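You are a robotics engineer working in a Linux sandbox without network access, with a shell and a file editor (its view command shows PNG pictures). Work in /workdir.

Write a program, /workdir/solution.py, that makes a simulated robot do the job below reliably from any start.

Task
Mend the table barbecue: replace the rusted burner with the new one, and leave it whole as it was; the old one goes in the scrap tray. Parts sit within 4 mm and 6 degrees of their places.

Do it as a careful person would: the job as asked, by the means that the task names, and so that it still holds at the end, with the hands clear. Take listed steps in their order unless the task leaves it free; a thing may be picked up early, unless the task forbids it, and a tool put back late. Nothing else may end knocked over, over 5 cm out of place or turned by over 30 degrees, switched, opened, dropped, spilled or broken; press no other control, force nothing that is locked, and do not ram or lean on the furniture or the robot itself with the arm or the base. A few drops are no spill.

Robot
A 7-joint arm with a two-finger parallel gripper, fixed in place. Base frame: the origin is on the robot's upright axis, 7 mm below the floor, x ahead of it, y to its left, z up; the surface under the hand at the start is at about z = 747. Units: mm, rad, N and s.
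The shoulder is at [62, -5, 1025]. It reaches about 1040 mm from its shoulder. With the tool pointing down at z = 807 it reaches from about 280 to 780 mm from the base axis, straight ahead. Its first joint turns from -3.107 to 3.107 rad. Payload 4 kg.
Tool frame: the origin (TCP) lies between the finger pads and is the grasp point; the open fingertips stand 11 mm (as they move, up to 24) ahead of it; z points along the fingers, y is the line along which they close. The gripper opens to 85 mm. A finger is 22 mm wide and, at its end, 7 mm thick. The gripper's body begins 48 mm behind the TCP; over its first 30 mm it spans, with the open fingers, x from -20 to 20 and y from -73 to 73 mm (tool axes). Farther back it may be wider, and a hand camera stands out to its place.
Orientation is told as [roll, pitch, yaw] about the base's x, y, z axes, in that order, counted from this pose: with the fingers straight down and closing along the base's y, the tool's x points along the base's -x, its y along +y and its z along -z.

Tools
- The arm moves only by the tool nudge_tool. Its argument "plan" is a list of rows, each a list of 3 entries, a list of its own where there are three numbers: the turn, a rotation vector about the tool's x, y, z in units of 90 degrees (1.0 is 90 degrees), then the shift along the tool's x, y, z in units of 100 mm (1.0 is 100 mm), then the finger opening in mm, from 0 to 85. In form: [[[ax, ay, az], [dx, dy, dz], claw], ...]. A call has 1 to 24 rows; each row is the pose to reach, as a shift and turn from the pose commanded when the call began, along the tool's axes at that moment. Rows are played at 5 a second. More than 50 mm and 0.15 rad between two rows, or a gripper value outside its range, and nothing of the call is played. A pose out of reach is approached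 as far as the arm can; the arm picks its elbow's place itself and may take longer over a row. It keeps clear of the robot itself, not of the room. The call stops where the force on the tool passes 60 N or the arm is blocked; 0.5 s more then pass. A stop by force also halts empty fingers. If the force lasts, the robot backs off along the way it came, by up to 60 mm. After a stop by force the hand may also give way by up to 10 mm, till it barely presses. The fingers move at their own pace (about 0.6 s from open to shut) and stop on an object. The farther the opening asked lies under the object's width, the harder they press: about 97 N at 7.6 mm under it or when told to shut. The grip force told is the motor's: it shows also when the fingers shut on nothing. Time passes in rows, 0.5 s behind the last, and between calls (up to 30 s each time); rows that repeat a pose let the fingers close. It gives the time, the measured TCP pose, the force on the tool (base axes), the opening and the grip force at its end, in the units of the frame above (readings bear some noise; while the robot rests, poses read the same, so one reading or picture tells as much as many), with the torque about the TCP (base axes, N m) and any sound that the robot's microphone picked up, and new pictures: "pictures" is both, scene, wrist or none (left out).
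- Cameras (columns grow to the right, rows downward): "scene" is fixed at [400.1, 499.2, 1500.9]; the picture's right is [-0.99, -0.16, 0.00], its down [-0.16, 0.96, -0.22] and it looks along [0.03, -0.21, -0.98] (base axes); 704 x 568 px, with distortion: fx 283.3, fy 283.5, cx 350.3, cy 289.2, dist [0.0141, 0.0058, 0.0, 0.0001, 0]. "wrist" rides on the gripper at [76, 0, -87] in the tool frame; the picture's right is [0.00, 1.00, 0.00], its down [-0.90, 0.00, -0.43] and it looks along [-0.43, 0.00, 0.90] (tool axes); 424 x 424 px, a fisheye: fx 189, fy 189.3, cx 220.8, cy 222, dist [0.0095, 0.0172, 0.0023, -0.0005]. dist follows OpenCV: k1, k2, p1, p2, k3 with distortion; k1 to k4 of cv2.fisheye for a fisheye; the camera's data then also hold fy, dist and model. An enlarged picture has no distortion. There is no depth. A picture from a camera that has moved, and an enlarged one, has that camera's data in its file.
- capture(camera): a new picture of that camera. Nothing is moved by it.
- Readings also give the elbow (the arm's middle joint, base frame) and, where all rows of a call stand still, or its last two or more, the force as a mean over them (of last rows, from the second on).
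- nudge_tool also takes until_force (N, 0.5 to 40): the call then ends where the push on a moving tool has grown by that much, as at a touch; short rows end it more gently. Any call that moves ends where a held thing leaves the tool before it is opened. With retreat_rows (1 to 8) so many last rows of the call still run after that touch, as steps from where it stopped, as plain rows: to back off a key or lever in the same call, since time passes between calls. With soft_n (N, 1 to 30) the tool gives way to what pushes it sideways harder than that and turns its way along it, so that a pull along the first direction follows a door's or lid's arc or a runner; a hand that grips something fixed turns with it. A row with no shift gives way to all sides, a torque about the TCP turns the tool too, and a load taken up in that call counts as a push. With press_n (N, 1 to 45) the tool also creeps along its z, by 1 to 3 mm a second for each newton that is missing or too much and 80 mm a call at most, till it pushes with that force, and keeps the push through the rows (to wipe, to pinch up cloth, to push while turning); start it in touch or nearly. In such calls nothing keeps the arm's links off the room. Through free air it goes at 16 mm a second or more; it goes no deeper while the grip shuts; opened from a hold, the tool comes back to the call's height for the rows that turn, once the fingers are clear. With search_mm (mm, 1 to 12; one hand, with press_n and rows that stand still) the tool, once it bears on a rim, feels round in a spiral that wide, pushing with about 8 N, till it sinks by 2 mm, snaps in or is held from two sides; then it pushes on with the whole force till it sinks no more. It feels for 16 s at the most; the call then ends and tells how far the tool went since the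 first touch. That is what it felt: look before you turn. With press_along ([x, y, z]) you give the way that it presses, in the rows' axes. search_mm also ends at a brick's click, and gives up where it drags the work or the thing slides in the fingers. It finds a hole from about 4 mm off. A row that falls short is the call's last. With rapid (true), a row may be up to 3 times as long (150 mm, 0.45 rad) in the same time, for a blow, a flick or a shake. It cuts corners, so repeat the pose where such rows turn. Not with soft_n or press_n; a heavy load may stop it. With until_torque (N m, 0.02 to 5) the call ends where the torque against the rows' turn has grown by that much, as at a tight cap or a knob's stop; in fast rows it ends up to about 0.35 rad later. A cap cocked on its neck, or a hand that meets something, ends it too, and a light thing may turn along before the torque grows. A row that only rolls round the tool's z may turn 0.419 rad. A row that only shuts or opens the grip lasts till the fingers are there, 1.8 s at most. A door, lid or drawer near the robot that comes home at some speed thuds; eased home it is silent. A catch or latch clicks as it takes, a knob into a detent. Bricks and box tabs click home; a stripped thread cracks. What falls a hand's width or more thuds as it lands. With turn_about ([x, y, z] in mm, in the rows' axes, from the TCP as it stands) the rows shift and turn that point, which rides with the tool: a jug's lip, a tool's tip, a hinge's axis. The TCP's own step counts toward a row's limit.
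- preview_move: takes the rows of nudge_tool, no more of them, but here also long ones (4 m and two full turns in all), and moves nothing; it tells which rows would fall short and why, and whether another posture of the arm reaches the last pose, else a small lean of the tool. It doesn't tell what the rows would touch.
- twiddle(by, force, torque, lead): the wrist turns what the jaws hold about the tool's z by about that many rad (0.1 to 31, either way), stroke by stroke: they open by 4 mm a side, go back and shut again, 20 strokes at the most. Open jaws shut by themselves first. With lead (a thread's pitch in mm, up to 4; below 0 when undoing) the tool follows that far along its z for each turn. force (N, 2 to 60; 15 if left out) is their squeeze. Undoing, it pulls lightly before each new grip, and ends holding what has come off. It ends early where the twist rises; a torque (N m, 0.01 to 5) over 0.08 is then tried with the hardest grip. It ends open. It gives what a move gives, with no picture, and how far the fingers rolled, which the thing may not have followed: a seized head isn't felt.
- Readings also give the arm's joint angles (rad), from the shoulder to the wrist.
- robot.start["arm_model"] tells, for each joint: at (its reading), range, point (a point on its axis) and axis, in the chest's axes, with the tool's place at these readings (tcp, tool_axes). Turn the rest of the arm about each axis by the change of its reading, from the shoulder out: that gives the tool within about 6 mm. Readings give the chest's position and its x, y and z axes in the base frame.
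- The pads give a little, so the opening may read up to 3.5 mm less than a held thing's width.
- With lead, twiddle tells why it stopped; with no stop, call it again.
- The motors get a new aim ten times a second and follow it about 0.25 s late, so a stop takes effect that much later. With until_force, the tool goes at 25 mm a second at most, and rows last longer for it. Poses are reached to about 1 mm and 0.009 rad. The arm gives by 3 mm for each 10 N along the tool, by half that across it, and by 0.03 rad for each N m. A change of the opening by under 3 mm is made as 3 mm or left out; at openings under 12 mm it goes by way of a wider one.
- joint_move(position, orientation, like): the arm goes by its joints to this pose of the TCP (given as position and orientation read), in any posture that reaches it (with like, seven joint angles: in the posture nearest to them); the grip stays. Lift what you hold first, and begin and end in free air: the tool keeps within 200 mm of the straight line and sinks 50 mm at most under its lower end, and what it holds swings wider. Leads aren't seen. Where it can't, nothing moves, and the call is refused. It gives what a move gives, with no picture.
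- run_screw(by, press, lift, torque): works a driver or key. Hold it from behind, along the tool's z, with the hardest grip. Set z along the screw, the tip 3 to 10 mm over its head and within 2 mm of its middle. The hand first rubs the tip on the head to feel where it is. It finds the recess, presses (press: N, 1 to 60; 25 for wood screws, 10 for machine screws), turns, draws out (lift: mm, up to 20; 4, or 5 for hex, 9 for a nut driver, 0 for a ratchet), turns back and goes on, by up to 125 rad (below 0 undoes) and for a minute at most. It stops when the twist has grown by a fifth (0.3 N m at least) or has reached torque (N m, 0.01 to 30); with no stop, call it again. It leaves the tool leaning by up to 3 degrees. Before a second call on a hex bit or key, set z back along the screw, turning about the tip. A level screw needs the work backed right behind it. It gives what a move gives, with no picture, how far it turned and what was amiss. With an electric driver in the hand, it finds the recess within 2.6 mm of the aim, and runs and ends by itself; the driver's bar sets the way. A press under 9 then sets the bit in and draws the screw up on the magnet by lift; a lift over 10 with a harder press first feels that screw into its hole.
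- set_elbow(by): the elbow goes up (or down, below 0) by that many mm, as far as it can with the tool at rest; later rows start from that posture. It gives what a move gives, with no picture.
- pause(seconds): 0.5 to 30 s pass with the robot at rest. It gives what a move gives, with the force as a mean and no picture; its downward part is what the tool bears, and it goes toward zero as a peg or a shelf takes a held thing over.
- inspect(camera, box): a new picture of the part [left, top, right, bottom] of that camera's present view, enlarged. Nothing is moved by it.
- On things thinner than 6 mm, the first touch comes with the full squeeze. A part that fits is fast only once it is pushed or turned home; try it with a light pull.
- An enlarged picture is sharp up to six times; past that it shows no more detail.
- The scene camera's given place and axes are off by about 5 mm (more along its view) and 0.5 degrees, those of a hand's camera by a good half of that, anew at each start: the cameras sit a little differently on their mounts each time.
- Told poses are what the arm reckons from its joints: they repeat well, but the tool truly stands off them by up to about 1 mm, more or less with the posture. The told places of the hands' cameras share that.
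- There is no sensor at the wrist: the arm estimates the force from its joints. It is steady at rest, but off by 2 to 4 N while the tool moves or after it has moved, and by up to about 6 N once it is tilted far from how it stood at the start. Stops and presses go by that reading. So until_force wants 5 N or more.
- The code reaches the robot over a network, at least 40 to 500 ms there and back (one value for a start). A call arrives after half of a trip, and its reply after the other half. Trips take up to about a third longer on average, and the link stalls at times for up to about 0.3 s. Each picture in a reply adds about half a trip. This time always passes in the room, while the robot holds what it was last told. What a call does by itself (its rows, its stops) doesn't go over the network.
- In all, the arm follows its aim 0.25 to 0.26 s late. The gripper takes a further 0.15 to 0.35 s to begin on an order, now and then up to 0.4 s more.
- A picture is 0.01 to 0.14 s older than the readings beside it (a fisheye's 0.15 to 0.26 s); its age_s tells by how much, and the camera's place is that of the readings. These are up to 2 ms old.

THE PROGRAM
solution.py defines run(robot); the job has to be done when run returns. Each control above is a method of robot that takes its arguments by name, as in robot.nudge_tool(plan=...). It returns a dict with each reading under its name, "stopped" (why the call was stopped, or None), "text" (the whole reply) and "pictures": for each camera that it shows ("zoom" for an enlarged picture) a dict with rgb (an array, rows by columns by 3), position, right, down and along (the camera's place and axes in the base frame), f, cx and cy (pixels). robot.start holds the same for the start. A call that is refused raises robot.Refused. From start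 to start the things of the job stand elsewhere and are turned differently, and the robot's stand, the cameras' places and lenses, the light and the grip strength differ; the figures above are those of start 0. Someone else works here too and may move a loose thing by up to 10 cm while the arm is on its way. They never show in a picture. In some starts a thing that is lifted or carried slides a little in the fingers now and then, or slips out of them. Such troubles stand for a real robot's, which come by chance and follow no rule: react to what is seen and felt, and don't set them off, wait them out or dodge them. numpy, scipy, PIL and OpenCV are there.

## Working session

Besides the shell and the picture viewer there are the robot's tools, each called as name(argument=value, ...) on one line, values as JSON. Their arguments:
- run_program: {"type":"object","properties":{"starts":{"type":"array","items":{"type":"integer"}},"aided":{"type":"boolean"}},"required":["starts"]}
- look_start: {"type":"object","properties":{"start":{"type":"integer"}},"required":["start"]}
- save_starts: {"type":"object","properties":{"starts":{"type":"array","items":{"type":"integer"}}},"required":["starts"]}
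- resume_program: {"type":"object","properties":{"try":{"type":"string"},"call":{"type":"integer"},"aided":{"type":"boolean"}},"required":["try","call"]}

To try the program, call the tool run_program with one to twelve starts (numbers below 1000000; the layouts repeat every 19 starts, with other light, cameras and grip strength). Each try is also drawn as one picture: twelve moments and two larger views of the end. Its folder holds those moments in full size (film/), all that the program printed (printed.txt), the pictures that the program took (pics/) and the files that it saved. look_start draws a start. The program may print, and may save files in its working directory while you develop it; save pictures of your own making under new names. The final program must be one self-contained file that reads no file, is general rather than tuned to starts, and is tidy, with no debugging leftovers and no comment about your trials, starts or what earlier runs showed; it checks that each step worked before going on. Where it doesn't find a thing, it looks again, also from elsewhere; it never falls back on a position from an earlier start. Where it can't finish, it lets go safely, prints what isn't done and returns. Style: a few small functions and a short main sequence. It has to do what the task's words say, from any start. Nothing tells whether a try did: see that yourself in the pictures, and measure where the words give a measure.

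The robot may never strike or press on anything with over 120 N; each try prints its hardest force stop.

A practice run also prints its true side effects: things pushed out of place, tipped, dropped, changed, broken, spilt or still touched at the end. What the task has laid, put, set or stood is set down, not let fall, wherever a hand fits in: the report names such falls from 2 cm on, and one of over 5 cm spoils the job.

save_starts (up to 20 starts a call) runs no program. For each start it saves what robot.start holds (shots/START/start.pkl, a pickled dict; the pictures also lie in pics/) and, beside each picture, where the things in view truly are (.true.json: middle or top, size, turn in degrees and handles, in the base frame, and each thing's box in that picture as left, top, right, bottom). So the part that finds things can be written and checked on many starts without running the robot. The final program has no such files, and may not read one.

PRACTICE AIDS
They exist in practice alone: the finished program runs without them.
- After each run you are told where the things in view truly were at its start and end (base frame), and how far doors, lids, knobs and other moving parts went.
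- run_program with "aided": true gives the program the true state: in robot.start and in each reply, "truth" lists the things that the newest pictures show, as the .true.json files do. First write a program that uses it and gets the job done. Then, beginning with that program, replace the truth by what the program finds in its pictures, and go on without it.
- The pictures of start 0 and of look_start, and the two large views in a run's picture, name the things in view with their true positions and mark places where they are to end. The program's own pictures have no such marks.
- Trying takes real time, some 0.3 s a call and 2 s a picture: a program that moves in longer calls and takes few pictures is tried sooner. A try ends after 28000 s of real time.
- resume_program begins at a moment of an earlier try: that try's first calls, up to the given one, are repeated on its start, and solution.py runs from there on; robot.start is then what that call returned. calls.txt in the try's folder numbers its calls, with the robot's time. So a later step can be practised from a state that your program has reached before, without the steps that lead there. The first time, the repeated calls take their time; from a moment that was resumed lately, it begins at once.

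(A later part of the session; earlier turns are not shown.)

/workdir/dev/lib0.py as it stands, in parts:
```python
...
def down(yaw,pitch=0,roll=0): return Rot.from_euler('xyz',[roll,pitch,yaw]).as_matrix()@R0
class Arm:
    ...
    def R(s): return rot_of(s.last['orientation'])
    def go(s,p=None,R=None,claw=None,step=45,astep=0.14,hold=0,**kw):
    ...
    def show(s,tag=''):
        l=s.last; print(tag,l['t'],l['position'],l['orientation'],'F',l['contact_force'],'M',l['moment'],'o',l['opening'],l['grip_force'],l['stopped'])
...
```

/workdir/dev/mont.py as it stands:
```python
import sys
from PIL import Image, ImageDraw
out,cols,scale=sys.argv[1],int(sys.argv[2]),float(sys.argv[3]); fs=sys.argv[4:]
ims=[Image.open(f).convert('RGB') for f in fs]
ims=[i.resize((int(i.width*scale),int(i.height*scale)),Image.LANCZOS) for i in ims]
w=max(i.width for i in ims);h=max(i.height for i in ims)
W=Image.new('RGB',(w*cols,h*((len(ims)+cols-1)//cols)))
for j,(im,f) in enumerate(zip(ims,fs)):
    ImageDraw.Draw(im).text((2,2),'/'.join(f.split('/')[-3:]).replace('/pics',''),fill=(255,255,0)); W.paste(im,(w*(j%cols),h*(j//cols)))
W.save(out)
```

run_program(starts=[10], aided=true)

```text
start 10: the program ran to its end; ended at 50 s after 31 calls; force stops 0; side effects: none; picture: runs/005_start10/film.png
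truly, at the start (base frame, mm): burner middle [433.0, 244.0, 804.0], turned -90.0 degrees; burner middle [412.0, -89.0, 754.0], turned 104.0 degrees; flame tent middle [441.0, 244.0, 838.0], turned -90.0 degrees; flame tent middle [440.0, 64.0, 838.0], turned -90.0 degrees; wire grate middle [441.0, 244.0, 857.0], turned -90.0 degrees; wire grate middle [440.0, 64.0, 857.0], turned -90.0 degrees; scrap top [391.0, -262.0, 748.0], turned -101.0 degrees; scrap tray middle [391.0, -262.0, 762.0], turned -101.0 degrees; leaflet middle [761.0, -202.0, 873.0], turned -102.0 degrees; second barbecue dial middle [282.0, 66.0, 805.0], turned to -0.0 degrees (shut 0.0, open 90.0)
truly, at the end (base frame, mm): burner middle [433.0, 244.0, 804.0], turned -90.0 degrees; burner middle [412.0, -89.0, 754.0], turned 104.0 degrees; flame tent middle [441.0, 244.0, 838.0], turned -90.0 degrees; flame tent middle [440.0, 243.0, 883.0], turned -90.0 degrees; wire grate middle [442.0, 244.0, 857.0], turned -90.0 degrees; wire grate middle [440.0, 243.0, 870.0], turned -90.0 degrees; burner pin middle [536.0, 64.0, 810.0], turned -90.0 degrees; rusted burner middle [431.0, 64.0, 804.0], turned -90.0 degrees; scrap top [391.0, -262.0, 748.0], turned -101.0 degrees; second barbecue dial middle [282.0, 66.0, 805.0], turned to 0.0 degrees (shut 0.0, open 90.0); table barbecue middle [434.0, 154.0, 808.0], turned -90.0 degrees; first barbecue dial middle [283.0, 245.0, 805.0], turned to 0.0 degrees (shut 0.0, open 90.0); scrap tray middle [391.0, -262.0, 762.0], turned -101.0 degrees
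truly, parts that move: second barbecue dial turns from 0 (shut) to 90 (open) degrees: -0 at the start, -0 to -0 on the way, 0 at the end; first barbecue dial turns from 0 (shut) to 90 (open) degrees: -0 at the start, -0 to -0 on the way, 0 at the end
.18, -0.01] o 66.7 0.1 None
up 37.5 [440.1, 243.3, 955.8] [-0.004, 0.0, 0.0] F [0.6, -0.7, 1.1] M [0.0, -0.02, 0.02] o 66.5 0.1 None
 40.1 [439.8, 64.1, 919.0] [0.003, 0.0, 0.0] F [-0.8, -0.8, 2.0] M [0.09, -0.13, 0.08] o 85.1 0.0 None
[{'name': 'burner', 'centre': [412.0, -89.0, 754.0], 'size': [26.0, 234.0, 19.0], 'yaw': 104.0, 'tilt': 0, 'foot_top_z': [744.0, 763.0]}, {'name': 'flame tent', 'centre': [441.0, 244.0, 838.0], 'size': [56.0, 242.0, 22.0], 'yaw': -90.0, 'tilt': 0, 'foot_top_z': [827.0, 849.0]}, {'name': 'flame tent', 'centre': [440.0, 243.0, 883.0], 'size': [56.0, 242.0, 22.0], 'yaw': -90.0, 'tilt': 0, 'foot_top_z': [872.0, 895.0]}, {'name': 'wire grate', 'centre': [442.0, 244.0, 857.0], 'size': [172.0, 261.0, 13.0], 'yaw': -90.0, 'tilt': 0, 'foot_top_z': [851.0, 864.0]}, {'name': 'wire grate', 'centre': [440.0, 243.0, 870.0], 'size': [172.0, 261.0, 13.0], 'yaw': -90.0, 'tilt': 0, 'foot_top_z': [864.0, 877.0]}, {'name': 'burner pin', 'centre': [536.0, 64.0, 810.0], 'size': [14.0, 14.0, 44.0], 'yaw': -90.0, 'tilt': 0, 'foot_top_z': [788.0, 832.0]}, {'name': 'rusted burner', 'centre': [431.0, 64.0, 804.0], 'size': [26.0, 234.0, 19.0], 'yaw': -90.0, 'tilt': 0, 'foot_top_z': [795.0, 814.0]}, {'name': 'scrap', 'top': [391.0, -262.0, 748.0], 'size': [108.0, 265.0], 'yaw': -101.0}, {'name': 'table barbecue', 'centre': [434.0, 154.0, 808.0], 'size': [364.0, 286.0, 129.0], 'yaw': -90.0, 'tilt': 0, 'foot_top_z': [744.0, 873.0]}, {'name': 'second barbecue dial', 'centre': [282.0, 66.0, 805.0], 'handles': [[280.0, 66.0,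 805.0]], 'moves': 'turns', 'axis': [-1.0, 0.01, 0.0], 'pivot': [290.0, 65.0, 805.0], 'now': 0.0, 'shut_open': [0.0, 90.0]}, {'name': 'first barbecue dial', 'centre': [283.0, 245.0, 805.0], 'handles': [[282.0, 245.0, 805.0]], 'moves': 'turns', 'axis': [-1.0, 0.01, 0.0], 'pivot': [292.0, 245.0, 805.0], 'now': 0.0, 'shut_open': [0.0, 90.0]}, {'name': 'scrap tray', 'centre': [391.0, -262.0, 762.0], 'size': [114.0, 271.0, 35.0], 'yaw': -101.0, 'tilt': 0, 'foot_top_z': [744.0, 779.0]}, {'name': 'leaflet', 'centre': [761.0, -202.0, 873.0], 'size': [408.0, 187.0, 258.0], 'yaw': -102.0, 'tilt': 0, 'foot_top_z': [744.0, 1002.0]}]
 43.0 [530.1, 64.3, 900.0] [0.002, 0.001, 0.0] F [-0.6, -0.5, 0.7] M [-0.05, -0.09, 0.06] o 85.1 0.2 None
 46.7 [540.0, 100.3, 899.6] [0.007, 0.003, 1.574] F [0.6, 0.9, 0.4] M [-0.22, 0.09, -0.14] o 85.1 0.2 None
 49.4 [349.2, 100.4, 899.5] [-0.009, -0.004, 1.569] F [-0.5, -1.2, 0.2] M [0.11, 0.03, -0.04] o 85.1 0.1 None
```

```bash
cd /workdir; R=$(ls -d runs/* | tail -1); head -12 $R/printed.txt | cut -c1-150; P=$R/pics;  python3 dev/mont.py /tmp/a.png 4 1.2 $(ls $P/*.png | tail -n +3)
```

```text
 5.5 [441.3, 63.2, 872.2] [0.0, 0.0, 0.0] F [2.1, 0.0, 2.5] M [0.08, 0.27, 0.21] o 39.6 0.2 None
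grip 7.2 [441.2, 63.3, 872.2] [0.0, -0.002, 0.0] F [1.5, -0.2, 2.6] M [-0.06, 0.06, 0.16] o 28.3 24.9 None
lift 8.9 [440.8, 63.3, 922.3] [0.0, -0.002, 0.0] F [-1.1, -1.3, -1.5] M [0.13, -0.13, 0.07] o 28.3 24.9 None
over 10.9 [441.0, 244.2, 921.5] [-0.002, 0.0, 0.0] F [1.0, -0.9, -0.8] M [0.08, 0.05, 0.08] o 28.3 24.7 None
down 13.7 [441.7, 244.0, 886.2] [0.0, 0.0, 0.0] F [1.4, 0.5, -2.0] M [-0.16, 0.19, 0.01] o 28.3 25.3 stopped in row 10: the force on the tool changed 
open 15.3 [441.8, 244.0, 886.4] [0.0, 0.0, 0.0] F [1.9, 0.3, 0.2] M [-0.19, 0.18, -0.01] o 39.6 0.1 None
up 16.5 [441.2, 244.2, 946.1] [0.0, -0.002, 0.0] F [2.0, 0.3, 1.2] M [0.08, 0.37, 0.2] o 40.0 0.1 None
 22.4 [440.5, 63.3, 838.0] [0.0, 0.0, 0.0] F [0.0, -0.5, 2.5] M [-0.04, -0.05, 0.01] o 74.8 0.1 None
grip 24.8 [440.4, 63.5, 837.3] [-0.002, 0.0, -0.002] F [0.3, 0.4, 1.6] M [-0.18, -0.14, 0.04] o 55.9 25.2 None
lift 27.6 [440.8, 63.8, 927.9] [-0.002, 0.0, 0.0] F [-0.7, -0.4, -0.7] M [-0.1, -0.14, 0.03] o 55.9 25.1 None
over 31.0 [440.4, 243.2, 928.5] [0.0, 0.0, 0.0] F [0.8, 0.6, -1.7] M [-0.25, 0.17, -0.03] o 55.9 24.8 None
down 33.4 [440.3, 242.9, 896.4] [-0.004, 0.0, -0.002] F [-0.1, -0.8, 2.2] M [-0.11, 0.2, -0.02] o 55.9 25.2 stopped in row 8: the force on the tool ch
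```

View /tmp/a.png

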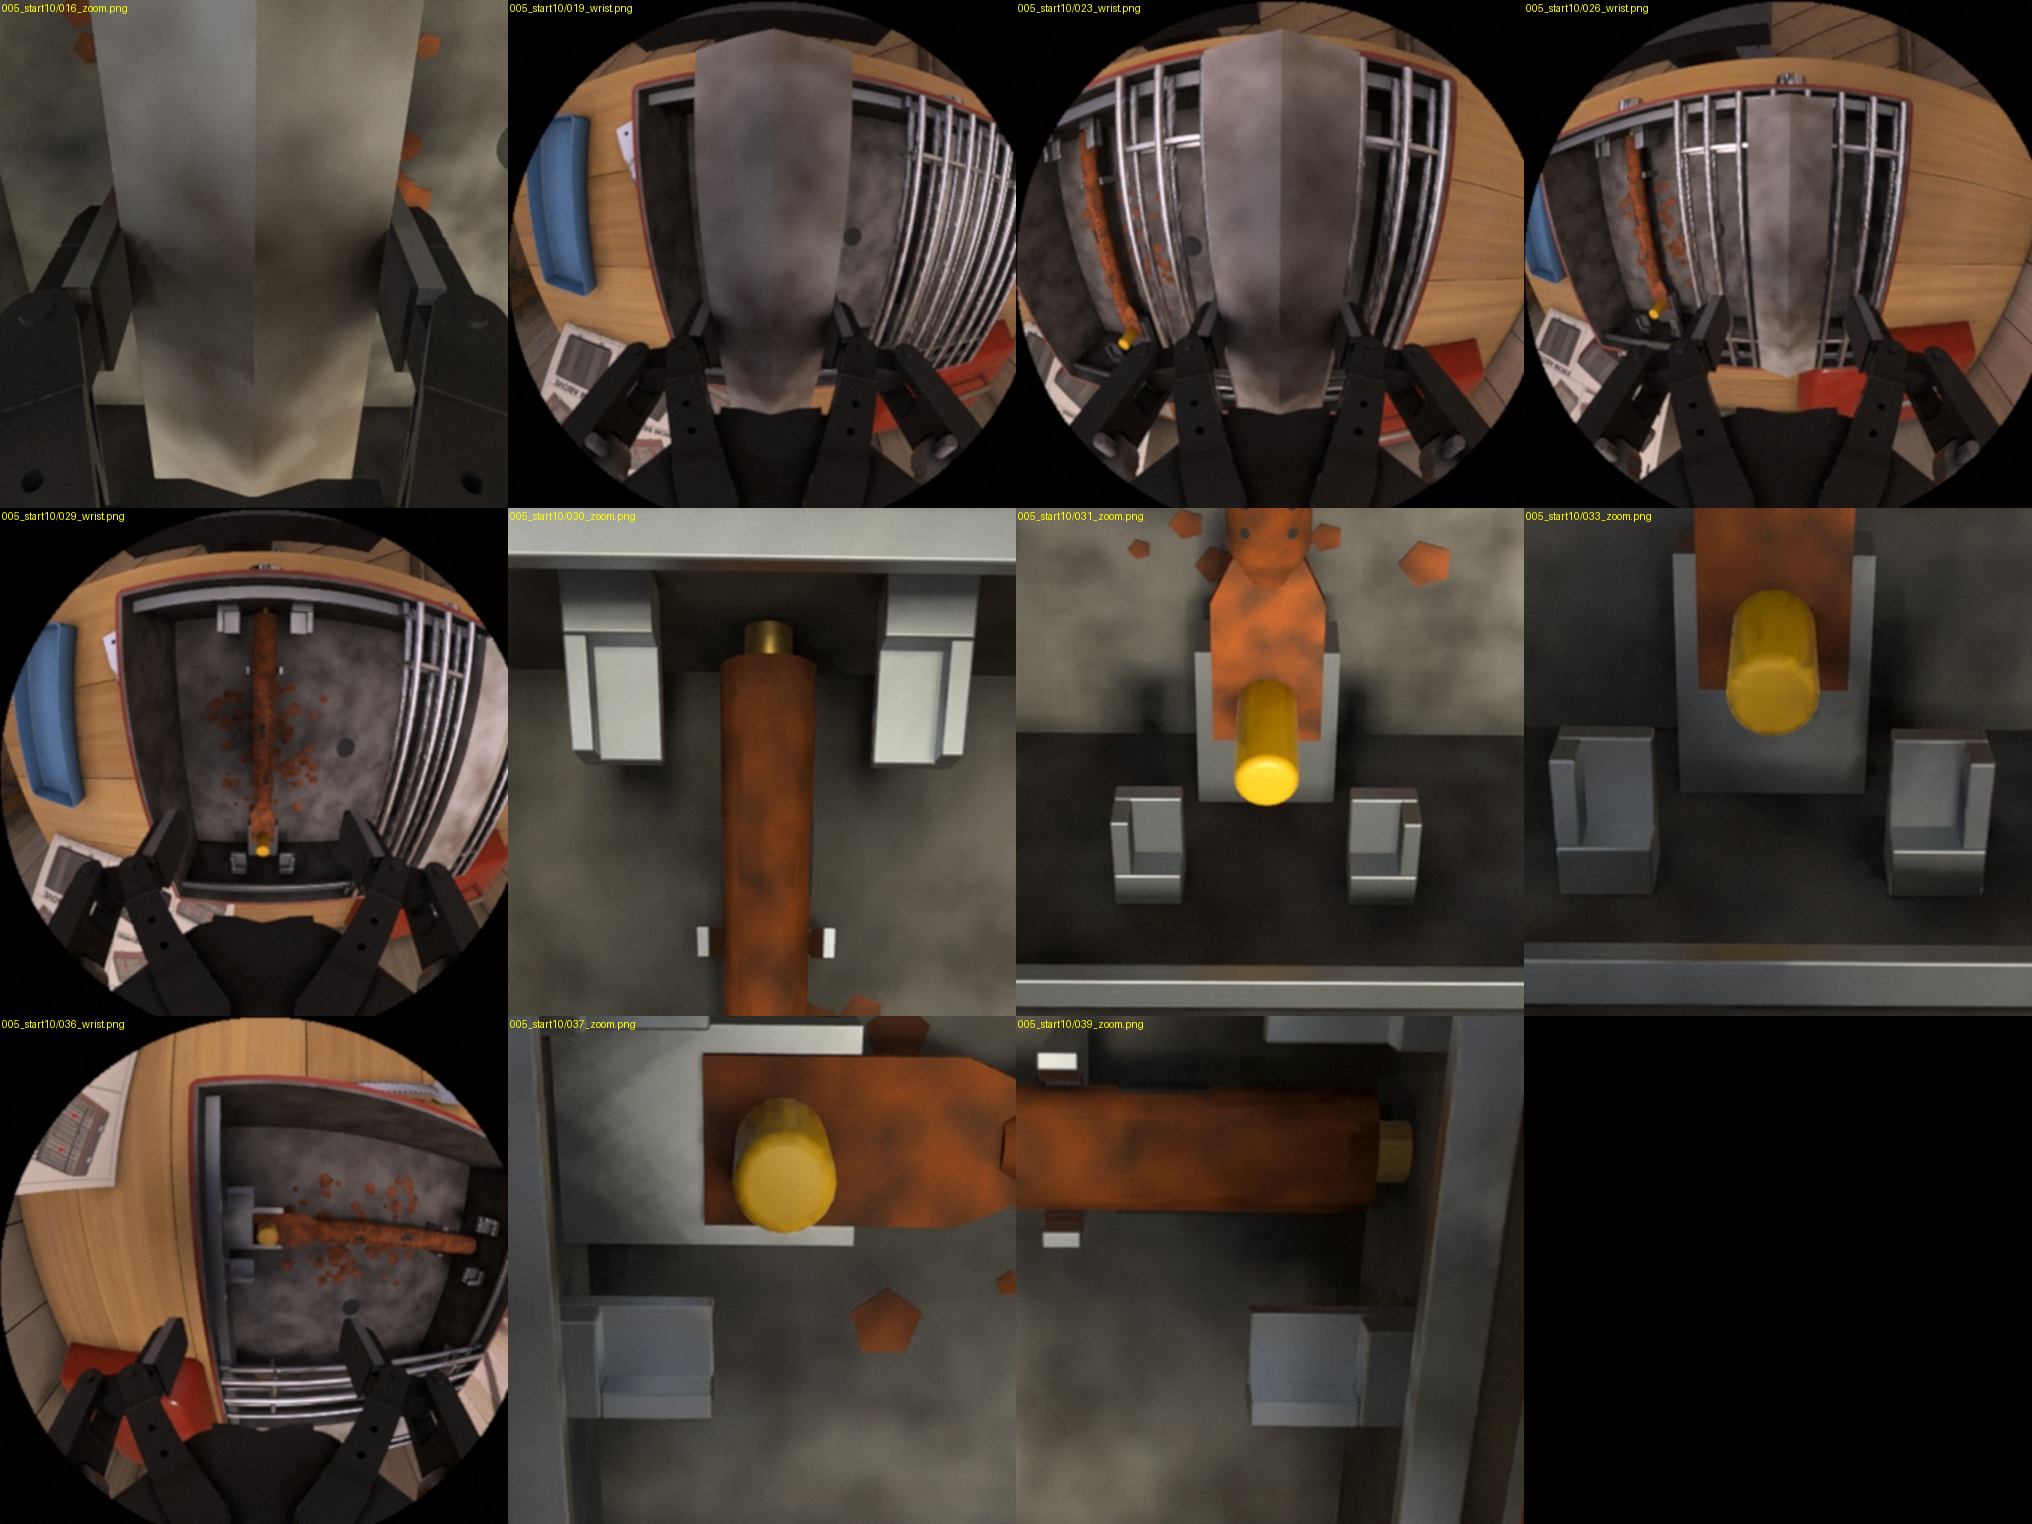

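```bash
cd /workdir; cat runs/005_start10/calls.txt | tail -12; cat dev/lib0.py > solution.py; cat >> solution.py <<'EOF'
def zoom(robot,cam,P,half):
    c=cam
    d=np.array(P)-c['position']; x,y,z=d@c['right'],d@c['down'],d@c['along']
    u,v=c['cx']+c['f']*x/z,c['cy']+c['f']*y/z
    return robot.inspect(camera='scene',box=[int(u-half),int(v-half*.8),int(u+half),int(v+half*.8)])
def run(robot):
    a=Arm(robot)
    sc=dict(position=np.array([  52. ,  499. , 1504.7]),right=np.array([-0.4528, -0.8916,  0.]),down=np.array([-0.6946,  0.3528, -0.627 ]),along=np.array([ 0.559 , -0.2839, -0.779 ]),f=278.3,cx=352,cy=284)
    a.go([535.5,64,890],down(0),claw=28)
    a.go([535.5,64,836],down(0),step=10,until_force=8); a.show()
    robot.inspect(camera='wrist',box=[180,220,260,300])
    a.go(claw=0,hold=1); a.show('grip')
    robot.inspect(camera='wrist',box=[180,220,260,300])
    for i in range(5):
        a.go(a.p+[0,0,4],step=2); a.show('lift')
    a.go(a.p+[0,0,60],step=20); a.show('lift')
    robot.inspect(camera='wrist',box=[180,220,260,300])
    a.go([600,64,900]); 
    robot.inspect(camera='wrist',box=[180,150,260,230])
    a.go([440,130,950],down(0)); 
    robot.capture(camera='wrist')
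    a.go([440,154,1100],down(0.9,0.0)); 
    a.go([300,300,1200],down(2.4,-0.5)); a.show()
    zoom(robot,sc,a.p+a.R[:,2]*20,30)
EOF
```

```text
20 37.8 s capture
21 40.1 s nudge_tool
22 40.4 s capture
23 40.9 s inspect
24 41.3 s inspect
25 43.0 s nudge_tool
26 43.3 s inspect
27 46.7 s nudge_tool
28 47.0 s capture
29 47.4 s inspect
30 49.4 s nudge_tool
31 49.7 s inspect
```

resume_program(try="runs/005_start10", call=22, aided=true)

```text
start 10: the program ran to its end; ended at 67 s after 19 calls; force stops 0; side effects: tg pin is still touched; picture: runs/006_start10/film.png
truly, at the start (base frame, mm): burner middle [433.0, 244.0, 804.0], turned -90.0 degrees; burner middle [412.0, -89.0, 754.0], turned 104.0 degrees; flame tent middle [441.0, 244.0, 838.0], turned -90.0 degrees; flame tent middle [440.0, 64.0, 838.0], turned -90.0 degrees; wire grate middle [441.0, 244.0, 857.0], turned -90.0 degrees; wire grate middle [440.0, 64.0, 857.0], turned -90.0 degrees; scrap top [391.0, -262.0, 748.0], turned -101.0 degrees; scrap tray middle [391.0, -262.0, 762.0], turned -101.0 degrees; leaflet middle [761.0, -202.0, 873.0], turned -102.0 degrees; second barbecue dial middle [282.0, 66.0, 805.0], turned to -0.0 degrees (shut 0.0, open 90.0)
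truly, at the end (base frame, mm): burner middle [412.0, -89.0, 754.0], turned 104.0 degrees; flame tent middle [441.0, 244.0, 838.0], turned -90.0 degrees; flame tent middle [440.0, 243.0, 883.0], turned -90.0 degrees; wire grate middle [442.0, 244.0, 857.0], turned -90.0 degrees; wire grate middle [440.0, 243.0, 870.0], turned -90.0 degrees; burner pin middle [304.0, 295.0, 1172.0], turned 43.0 degrees; rusted burner middle [431.0, 64.0, 804.0], turned -90.0 degrees; scrap top [391.0, -262.0, 748.0], turned -101.0 degrees; first barbecue dial middle [283.0, 245.0, 805.0], turned to 0.0 degrees (shut 0.0, open 90.0); table barbecue middle [434.0, 154.0, 808.0], turned -90.0 degrees
truly, parts that move: second barbecue dial turns from 0 (shut) to 90 (open) degrees: -0 at the start, -0 to -0 on the way, 0 at the end; first barbecue dial turns from 0 (shut) to 90 (open) degrees: -0 at the start, -0 to -0 on the way, 0 at the end
 45.4 [535.9, 63.5, 849.9] [0.002, -0.004, 0.002] F [-1.9, 0.1, 4.5] M [-0.15, -0.22, -0.01] o 28.1 0.0 stopped in row 6: the force on the tool changed by as much as was asked; the commanded pose now lies on the row's line, as far along as the tool got
grip 47.4 [535.0, 63.9, 849.8] [0.002, -0.004, 0.002] F [1.4, -0.9, 1.7] M [-0.16, 0.19, -0.02] o 14.0 24.5 None
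lift 49.1 [535.0, 64.0, 850.7] [0.0, -0.004, 0.002] F [2.0, -1.3, -6.8] M [-0.18, 0.1, -0.03] o 14.0 25.0 None
lift 50.3 [535.2, 63.8, 858.6] [0.002, -0.004, 0.002] F [0.1, -0.8, 1.5] M [-0.33, 0.24, 0.06] o 14.0 24.4 None
lift 51.5 [535.0, 63.9, 860.6] [0.002, -0.004, 0.002] F [1.5, 0.2, -2.1] M [-0.36, 0.21, 0.08] o 14.0 24.7 None
lift 52.7 [535.6, 64.1, 866.1] [0.002, -0.005, 0.002] F [2.5, 0.4, -0.6] M [-0.21, 0.35, 0.05] o 14.0 24.6 None
lift 54.1 [535.7, 63.9, 870.0] [0.004, -0.005, 0.002] F [-0.1, 0.7, -0.2] M [-0.23, 0.02, 0.01] o 14.0 24.7 None
lift 55.5 [535.5, 63.9, 929.9] [0.004, -0.004, 0.002] F [0.5, 0.9, 0.7] M [-0.29, 0.05, -0.01] o 14.0 25.2 None
 66.7 [300.1, 299.3, 1200.0] [-0.003, -0.501, 2.401] F [1.1, -1.8, -0.1] M [0.26, 0.16, -0.16] o 13.6 24.8 None
```

```bash
cd /workdir; R=$(ls -d runs/* | tail -1); P=$R/pics;  python3 dev/mont.py /tmp/a.png 3 1.2 $(ls $P/*.png | tail -n 6)
```

```text
(no output)
```

View /tmp/a.png

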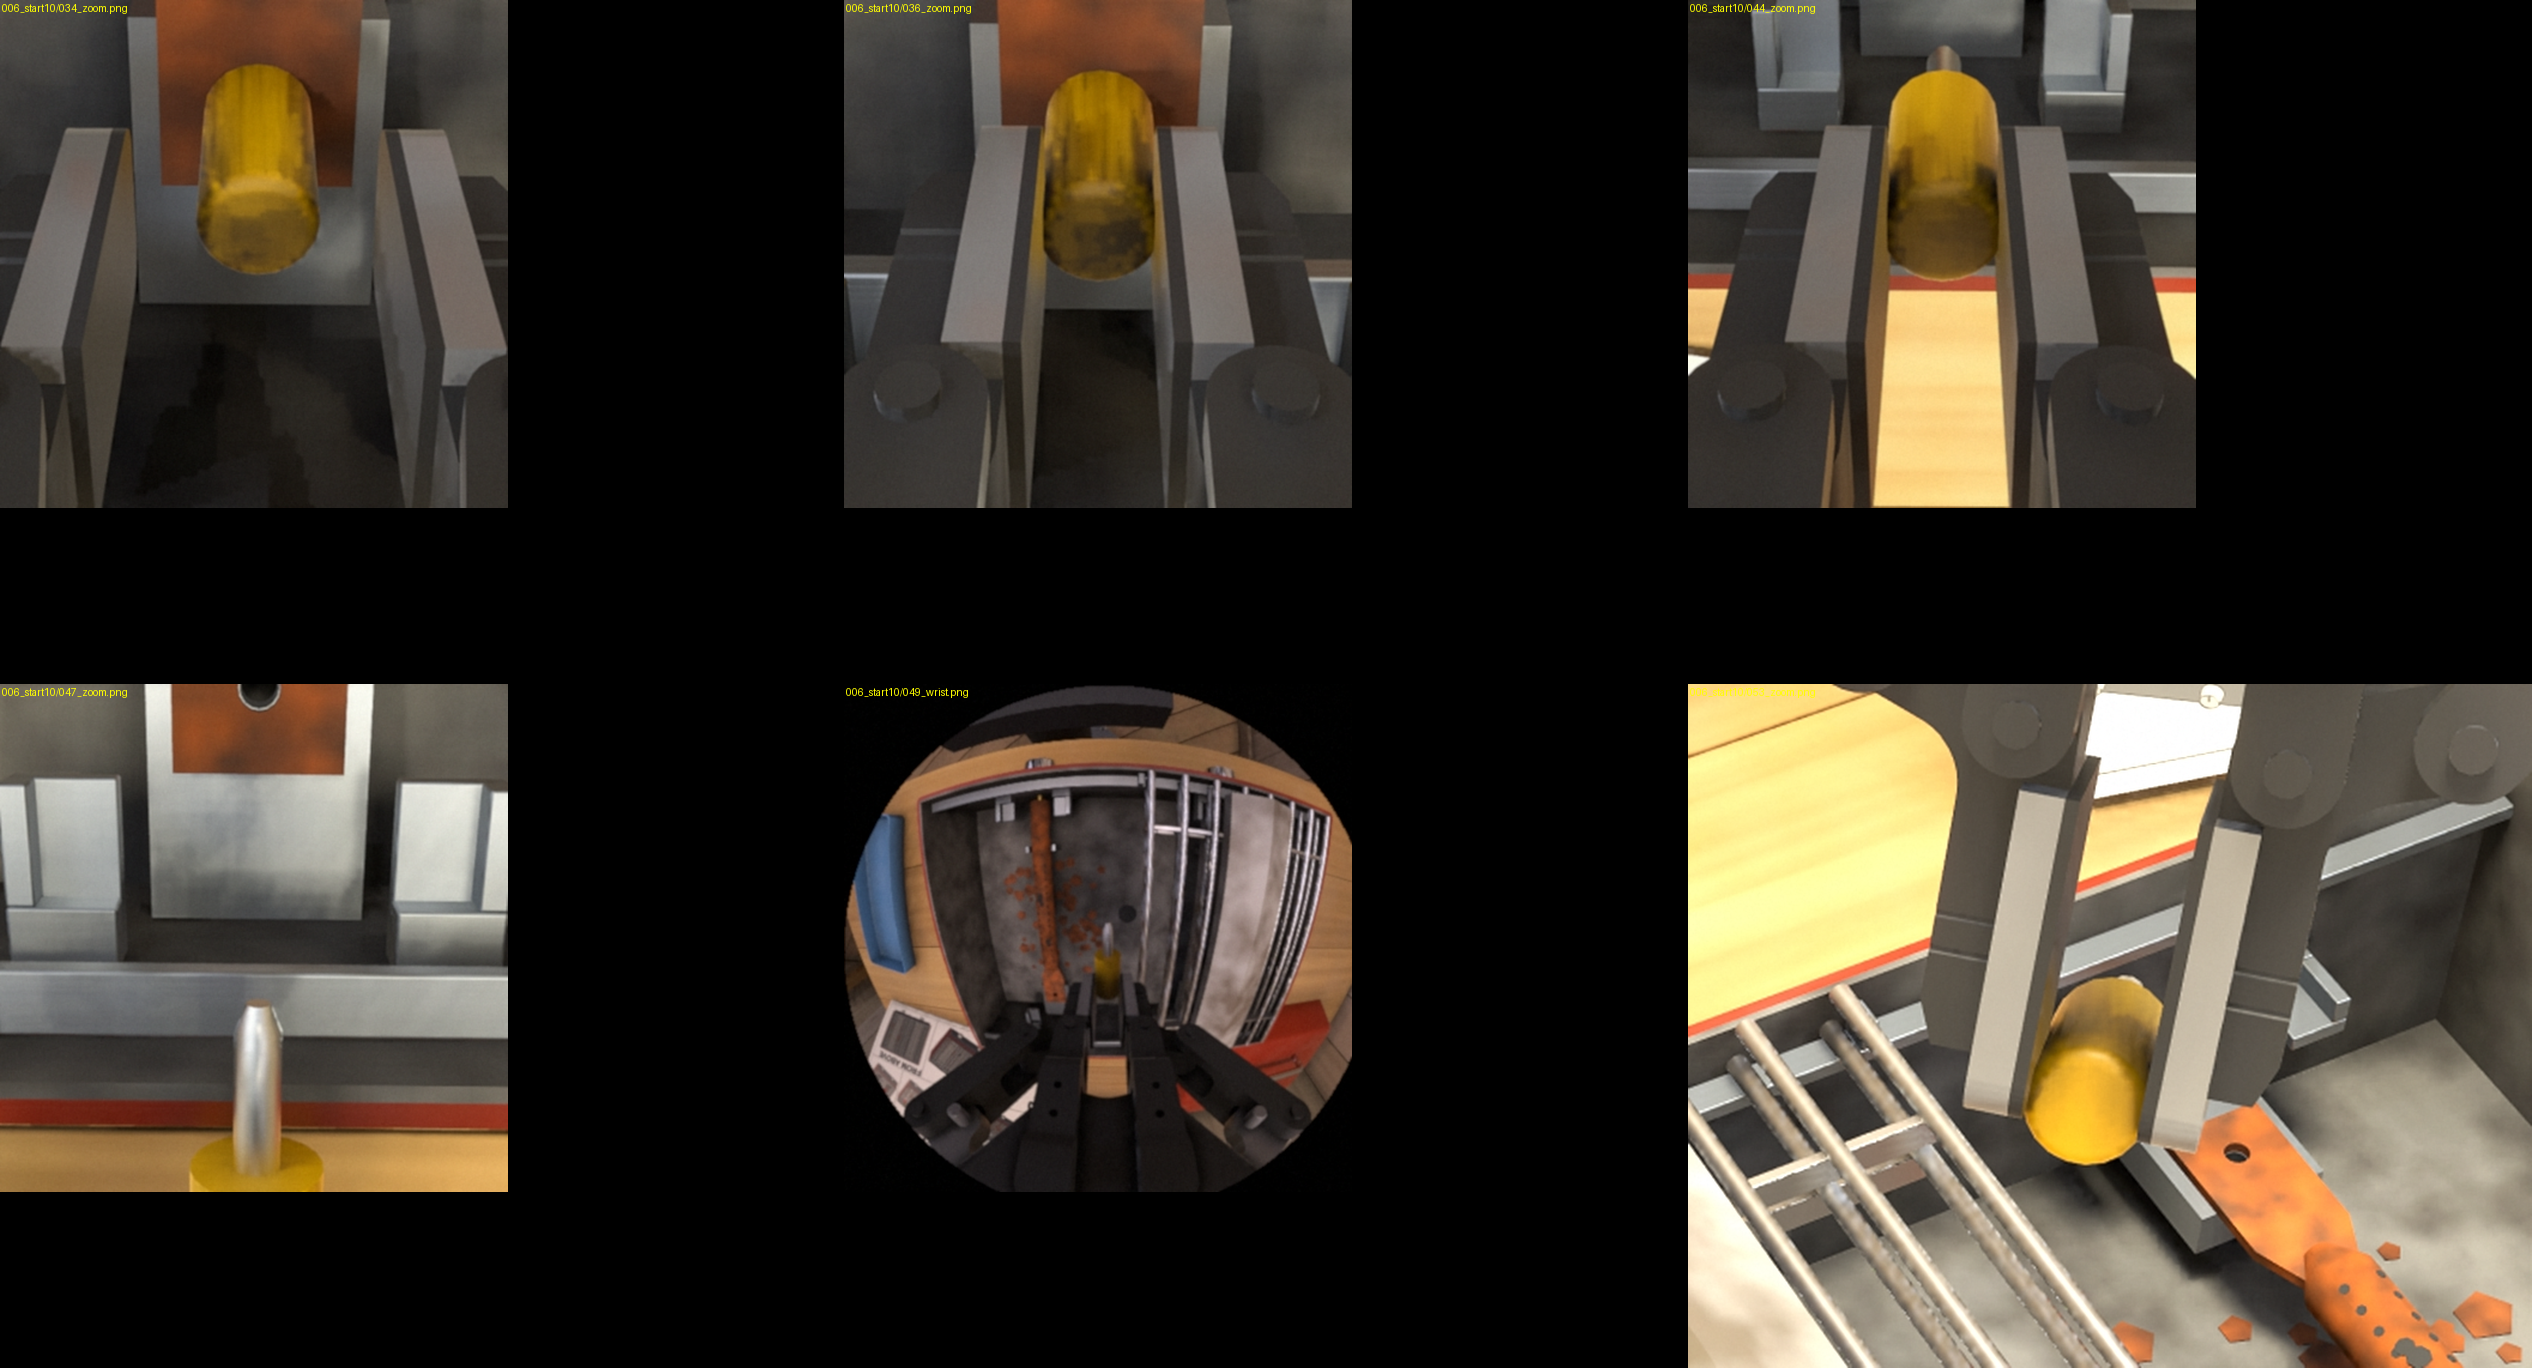

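```bash
cd /workdir; cat dev/lib0.py > solution.py; cat >> solution.py <<'EOF'
def pix(c,P):
    d=np.array(P)-c['position']; x,y,z=d@c['right'],d@c['down'],d@c['along']
    r=np.hypot(x,y); t=np.arctan2(r,z); k=c['dist']; td=t*(1+k[0]*t**2+k[1]*t**4+k[2]*t**6+k[3]*t**8)
    return c['cx']+c['f']*x/r*td,c['cy']+c['fy']*y/r*td
def run(robot):
    a=Arm(robot)
    def looks(p,R,pts):
        a.go(p,R,claw=85); a.show()
        c=robot.capture(camera='wrist')['pictures']['wrist']
        for P,h in pts:
            u,v=pix(c,P)
            robot.inspect(camera='wrist',box=[int(u-h),int(v-h),int(u+h),int(v+h)])
    looks([600,0,930],down(0),[([570,-20,865],36),([550,64,820],45)])
    looks([520,20,930],down(0),[([570,-20,865],36),([550,64,820],45),([310,64,820],45),([305,-20,865],36)])
    looks([560,40,930],down(1.57),[([570,-20,865],36),([550,64,820],45)])
    looks([340,40,930],down(1.57),[([310,64,820],45),([305,-20,865],36)])
    looks([440,64,1000],down(0),[([440,64,830],110)])
    looks([440,100,1000],down(1.57),[([440,100,830],110)])
    looks([440,100,1000],down(-1.57),[([440,100,830],110)])
EOF
```

```text
(no output)
```

resume_program(try="runs/005_start10", call=22, aided=true)

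```text
start 10: the program crashed; ended at 48 s after 9 calls; force stops 0; side effects: none; picture: runs/007_start10/film.png
truly, at the start (base frame, mm): burner middle [433.0, 244.0, 804.0], turned -90.0 degrees; burner middle [412.0, -89.0, 754.0], turned 104.0 degrees; flame tent middle [441.0, 244.0, 838.0], turned -90.0 degrees; flame tent middle [440.0, 64.0, 838.0], turned -90.0 degrees; wire grate middle [441.0, 244.0, 857.0], turned -90.0 degrees; wire grate middle [440.0, 64.0, 857.0], turned -90.0 degrees; scrap top [391.0, -262.0, 748.0], turned -101.0 degrees; scrap tray middle [391.0, -262.0, 762.0], turned -101.0 degrees; leaflet middle [761.0, -202.0, 873.0], turned -102.0 degrees; second barbecue dial middle [282.0, 66.0, 805.0], turned to -0.0 degrees (shut 0.0, open 90.0)
truly, at the end (base frame, mm): burner middle [433.0, 244.0, 804.0], turned -90.0 degrees; burner middle [412.0, -89.0, 754.0], turned 104.0 degrees; flame tent middle [441.0, 244.0, 838.0], turned -90.0 degrees; flame tent middle [440.0, 243.0, 883.0], turned -90.0 degrees; wire grate middle [442.0, 244.0, 857.0], turned -90.0 degrees; wire grate middle [440.0, 243.0, 870.0], turned -90.0 degrees; burner pin middle [536.0, 64.0, 810.0], turned -90.0 degrees; rusted burner middle [431.0, 64.0, 804.0], turned -90.0 degrees; scrap top [391.0, -262.0, 748.0], turned -101.0 degrees; table barbecue middle [434.0, 154.0, 808.0], turned -90.0 degrees; second barbecue dial middle [282.0, 66.0, 805.0], turned to 0.0 degrees (shut 0.0, open 90.0); leaflet middle [761.0, -202.0, 873.0], turned -102.0 degrees; first barbecue dial middle [283.0, 245.0, 805.0], turned to 0.0 degrees (shut 0.0, open 90.0); scrap tray middle [391.0, -262.0, 762.0], turned -101.0 degrees
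truly, parts that move: second barbecue dial turns from 0 (shut) to 90 (open) degrees: -0 at the start, -0 to -0 on the way, 0 at the end; first barbecue dial turns from 0 (shut) to 90 (open) degrees: 0 at the start, 0 to 0 on the way, 0 at the end
 42.9 [600.3, 0.1, 930.3] [0.002, 0.0, 0.0] F [0.7, 0.6, 2.6] M [-0.17, 0.02, 0.11] o 85.1 0.2 None
 46.3 [520.2, 19.2, 930.2] [0.002, 0.0, 0.0] F [0.6, -0.4, 1.5] M [-0.06, 0.21, -0.13] o 85.1 0.1 None
Traceback (most recent call last):
  File "solution.py", line 40, in run
    looks([520,20,930],down(0),[([570,-20,865],36),([550,64,820],45),([310,64,820],45),([305,-20,865],36)])
    ~~~~~^^^^^^^^^^^^^^^^^^^^^^^^^^^^^^^^^^^^^^^^^^^^^^^^^^^^^^^^^^^^^^^^^^^^^^^^^^^^^^^^^^^^^^^^^^^^^^^^^^
  File "solution.py", line 38, in looks
    robot.inspect(camera='wrist',box=[int(u-h),int(v-h),int(u+h),int(v+h)])
    ~~~~~~~~~~~~~^^^^^^^^^^^^^^^^^^^^^^^^^^^^^^^^^^^^^^^^^^^^^^^^^^^^^^^^^^
Refused: -24 is not a number from 0 to 424
```

```bash
cd /workdir; R=$(ls -d runs/* | tail -1); P=$R/pics;  python3 dev/mont.py /tmp/a.png 5 0.95 $(ls $P/*zoom.png | tail -n 13)
```

```text
(no output)
```

View /tmp/a.png

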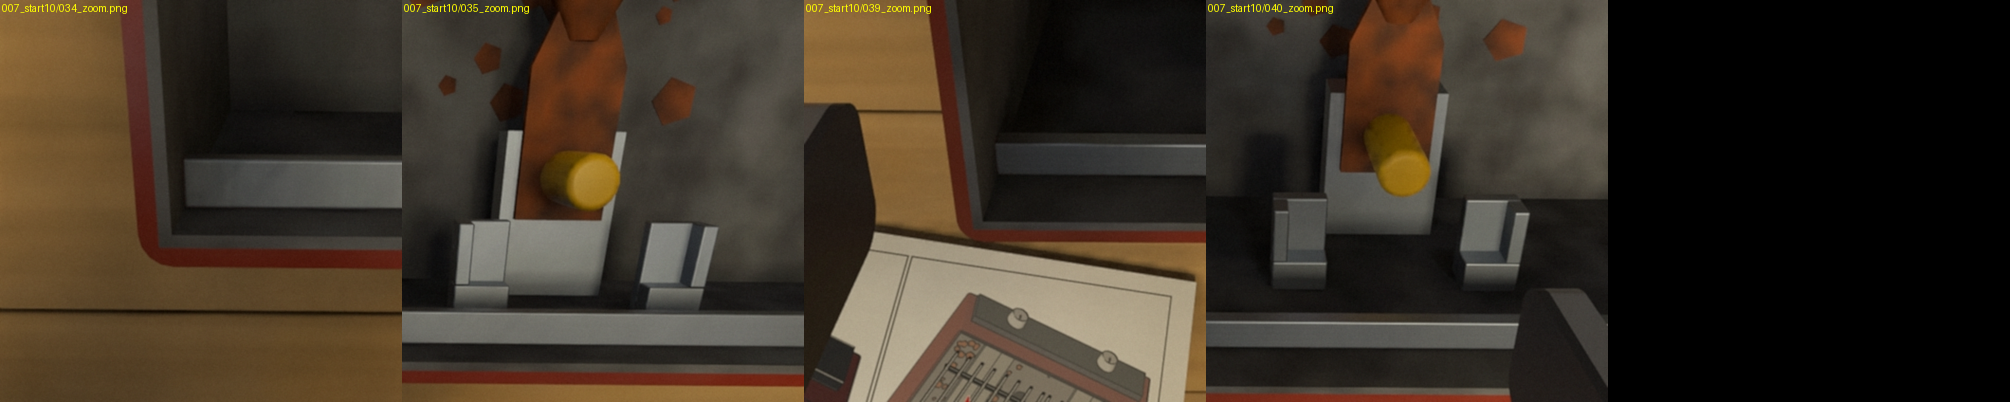

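```bash
cd /workdir; python3 - <<'EOF'
s=open('solution.py').read()
s=s.replace("u,v=pix(c,P)\n","u,v=np.clip(pix(c,P),h,424-h)\n").replace("looks([520,20,930],down(0),[([570,-20,865],36),([550,64,820],45),([310,64,820],45),([305,-20,865],36)])","looks([520,20,930],down(0),[([570,-20,865],36),([550,64,820],45)])\n    looks([410,30,930],down(0),[([310,64,820],45),([305,-20,865],36),([305,154,865],36)])")
open('solution.py','w').write(s)
EOF
```

```text
(no output)
```

resume_program(try="runs/005_start10", call=22, aided=true)

```text
start 10: the program ran to its end; ended at 74 s after 30 calls; force stops 0; side effects: none; picture: runs/008_start10/film.png
truly, at the start (base frame, mm): burner middle [433.0, 244.0, 804.0], turned -90.0 degrees; burner middle [412.0, -89.0, 754.0], turned 104.0 degrees; flame tent middle [441.0, 244.0, 838.0], turned -90.0 degrees; flame tent middle [440.0, 64.0, 838.0], turned -90.0 degrees; wire grate middle [441.0, 244.0, 857.0], turned -90.0 degrees; wire grate middle [440.0, 64.0, 857.0], turned -90.0 degrees; scrap top [391.0, -262.0, 748.0], turned -101.0 degrees; scrap tray middle [391.0, -262.0, 762.0], turned -101.0 degrees; leaflet middle [761.0, -202.0, 873.0], turned -102.0 degrees; second barbecue dial middle [282.0, 66.0, 805.0], turned to -0.0 degrees (shut 0.0, open 90.0)
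truly, at the end (base frame, mm): burner middle [412.0, -89.0, 754.0], turned 104.0 degrees; flame tent middle [441.0, 244.0, 838.0], turned -90.0 degrees; flame tent middle [440.0, 243.0, 883.0], turned -90.0 degrees; wire grate middle [442.0, 244.0, 857.0], turned -90.0 degrees; wire grate middle [440.0, 243.0, 870.0], turned -90.0 degrees; burner pin middle [536.0, 64.0, 810.0], turned -90.0 degrees; rusted burner middle [431.0, 64.0, 804.0], turned -90.0 degrees; scrap top [391.0, -262.0, 748.0], turned -101.0 degrees; table barbecue middle [434.0, 154.0, 808.0], turned -90.0 degrees; second barbecue dial middle [282.0, 66.0, 805.0], turned to 0.0 degrees (shut 0.0, open 90.0); first barbecue dial middle [283.0, 245.0, 805.0], turned to 0.0 degrees (shut 0.0, open 90.0); scrap tray middle [391.0, -262.0, 762.0], turned -101.0 degrees
truly, parts that move: second barbecue dial turns from 0 (shut) to 90 (open) degrees: -0 at the start, -0 to -0 on the way, 0 at the end; first barbecue dial turns from 0 (shut) to 90 (open) degrees: 0 at the start, 0 to 0 on the way, 0 at the end
 42.9 [600.5, 0.7, 930.3] [0.002, 0.0, 0.0] F [1.4, 0.5, 0.0] M [-0.2, 0.08, 0.07] o 85.1 0.2 None
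 46.3 [520.6, 19.0, 930.1] [0.002, 0.0, 0.0] F [0.9, -0.3, 1.3] M [-0.03, 0.21, -0.07] o 85.1 0.1 None
 49.0 [409.0, 30.1, 929.9] [-0.002, -0.002, 0.0] F [1.5, 0.6, 1.3] M [-0.01, 0.27, 0.02] o 85.1 0.1 None
 54.9 [559.7, 40.2, 929.5] [0.01, 0.002, 1.567] F [0.5, 0.2, 0.3] M [-0.13, 0.05, -0.06] o 85.1 0.0 None
 58.2 [340.1, 39.6, 928.9] [-0.005, 0.0, 1.576] F [0.6, -0.6, 0.7] M [0.06, 0.03, 0.01] o 85.1 0.0 None
 62.8 [440.9, 63.5, 999.9] [-0.002, -0.002, -0.009] F [1.7, -1.8, 0.6] M [0.28, 0.09, 0.07] o 85.1 0.0 None
 66.9 [439.4, 99.8, 1000.8] [0.004, -0.005, 1.576] F [1.0, -1.2, 0.9] M [0.18, 0.21, 0.0] o 85.1 0.0 None
 73.2 [439.9, 99.8, 999.9] [0.002, -0.005, -1.565] F [0.9, -0.7, 2.1] M [-0.05, 0.25, 0.03] o 85.1 0.0 None
```

```bash
cd /workdir; R=$(ls -d runs/* | tail -1); P=$R/pics;  python3 dev/mont.py /tmp/a.png 4 1.15 $(ls $P/*zoom.png | tail -n 10)
```

```text
(no output)
```

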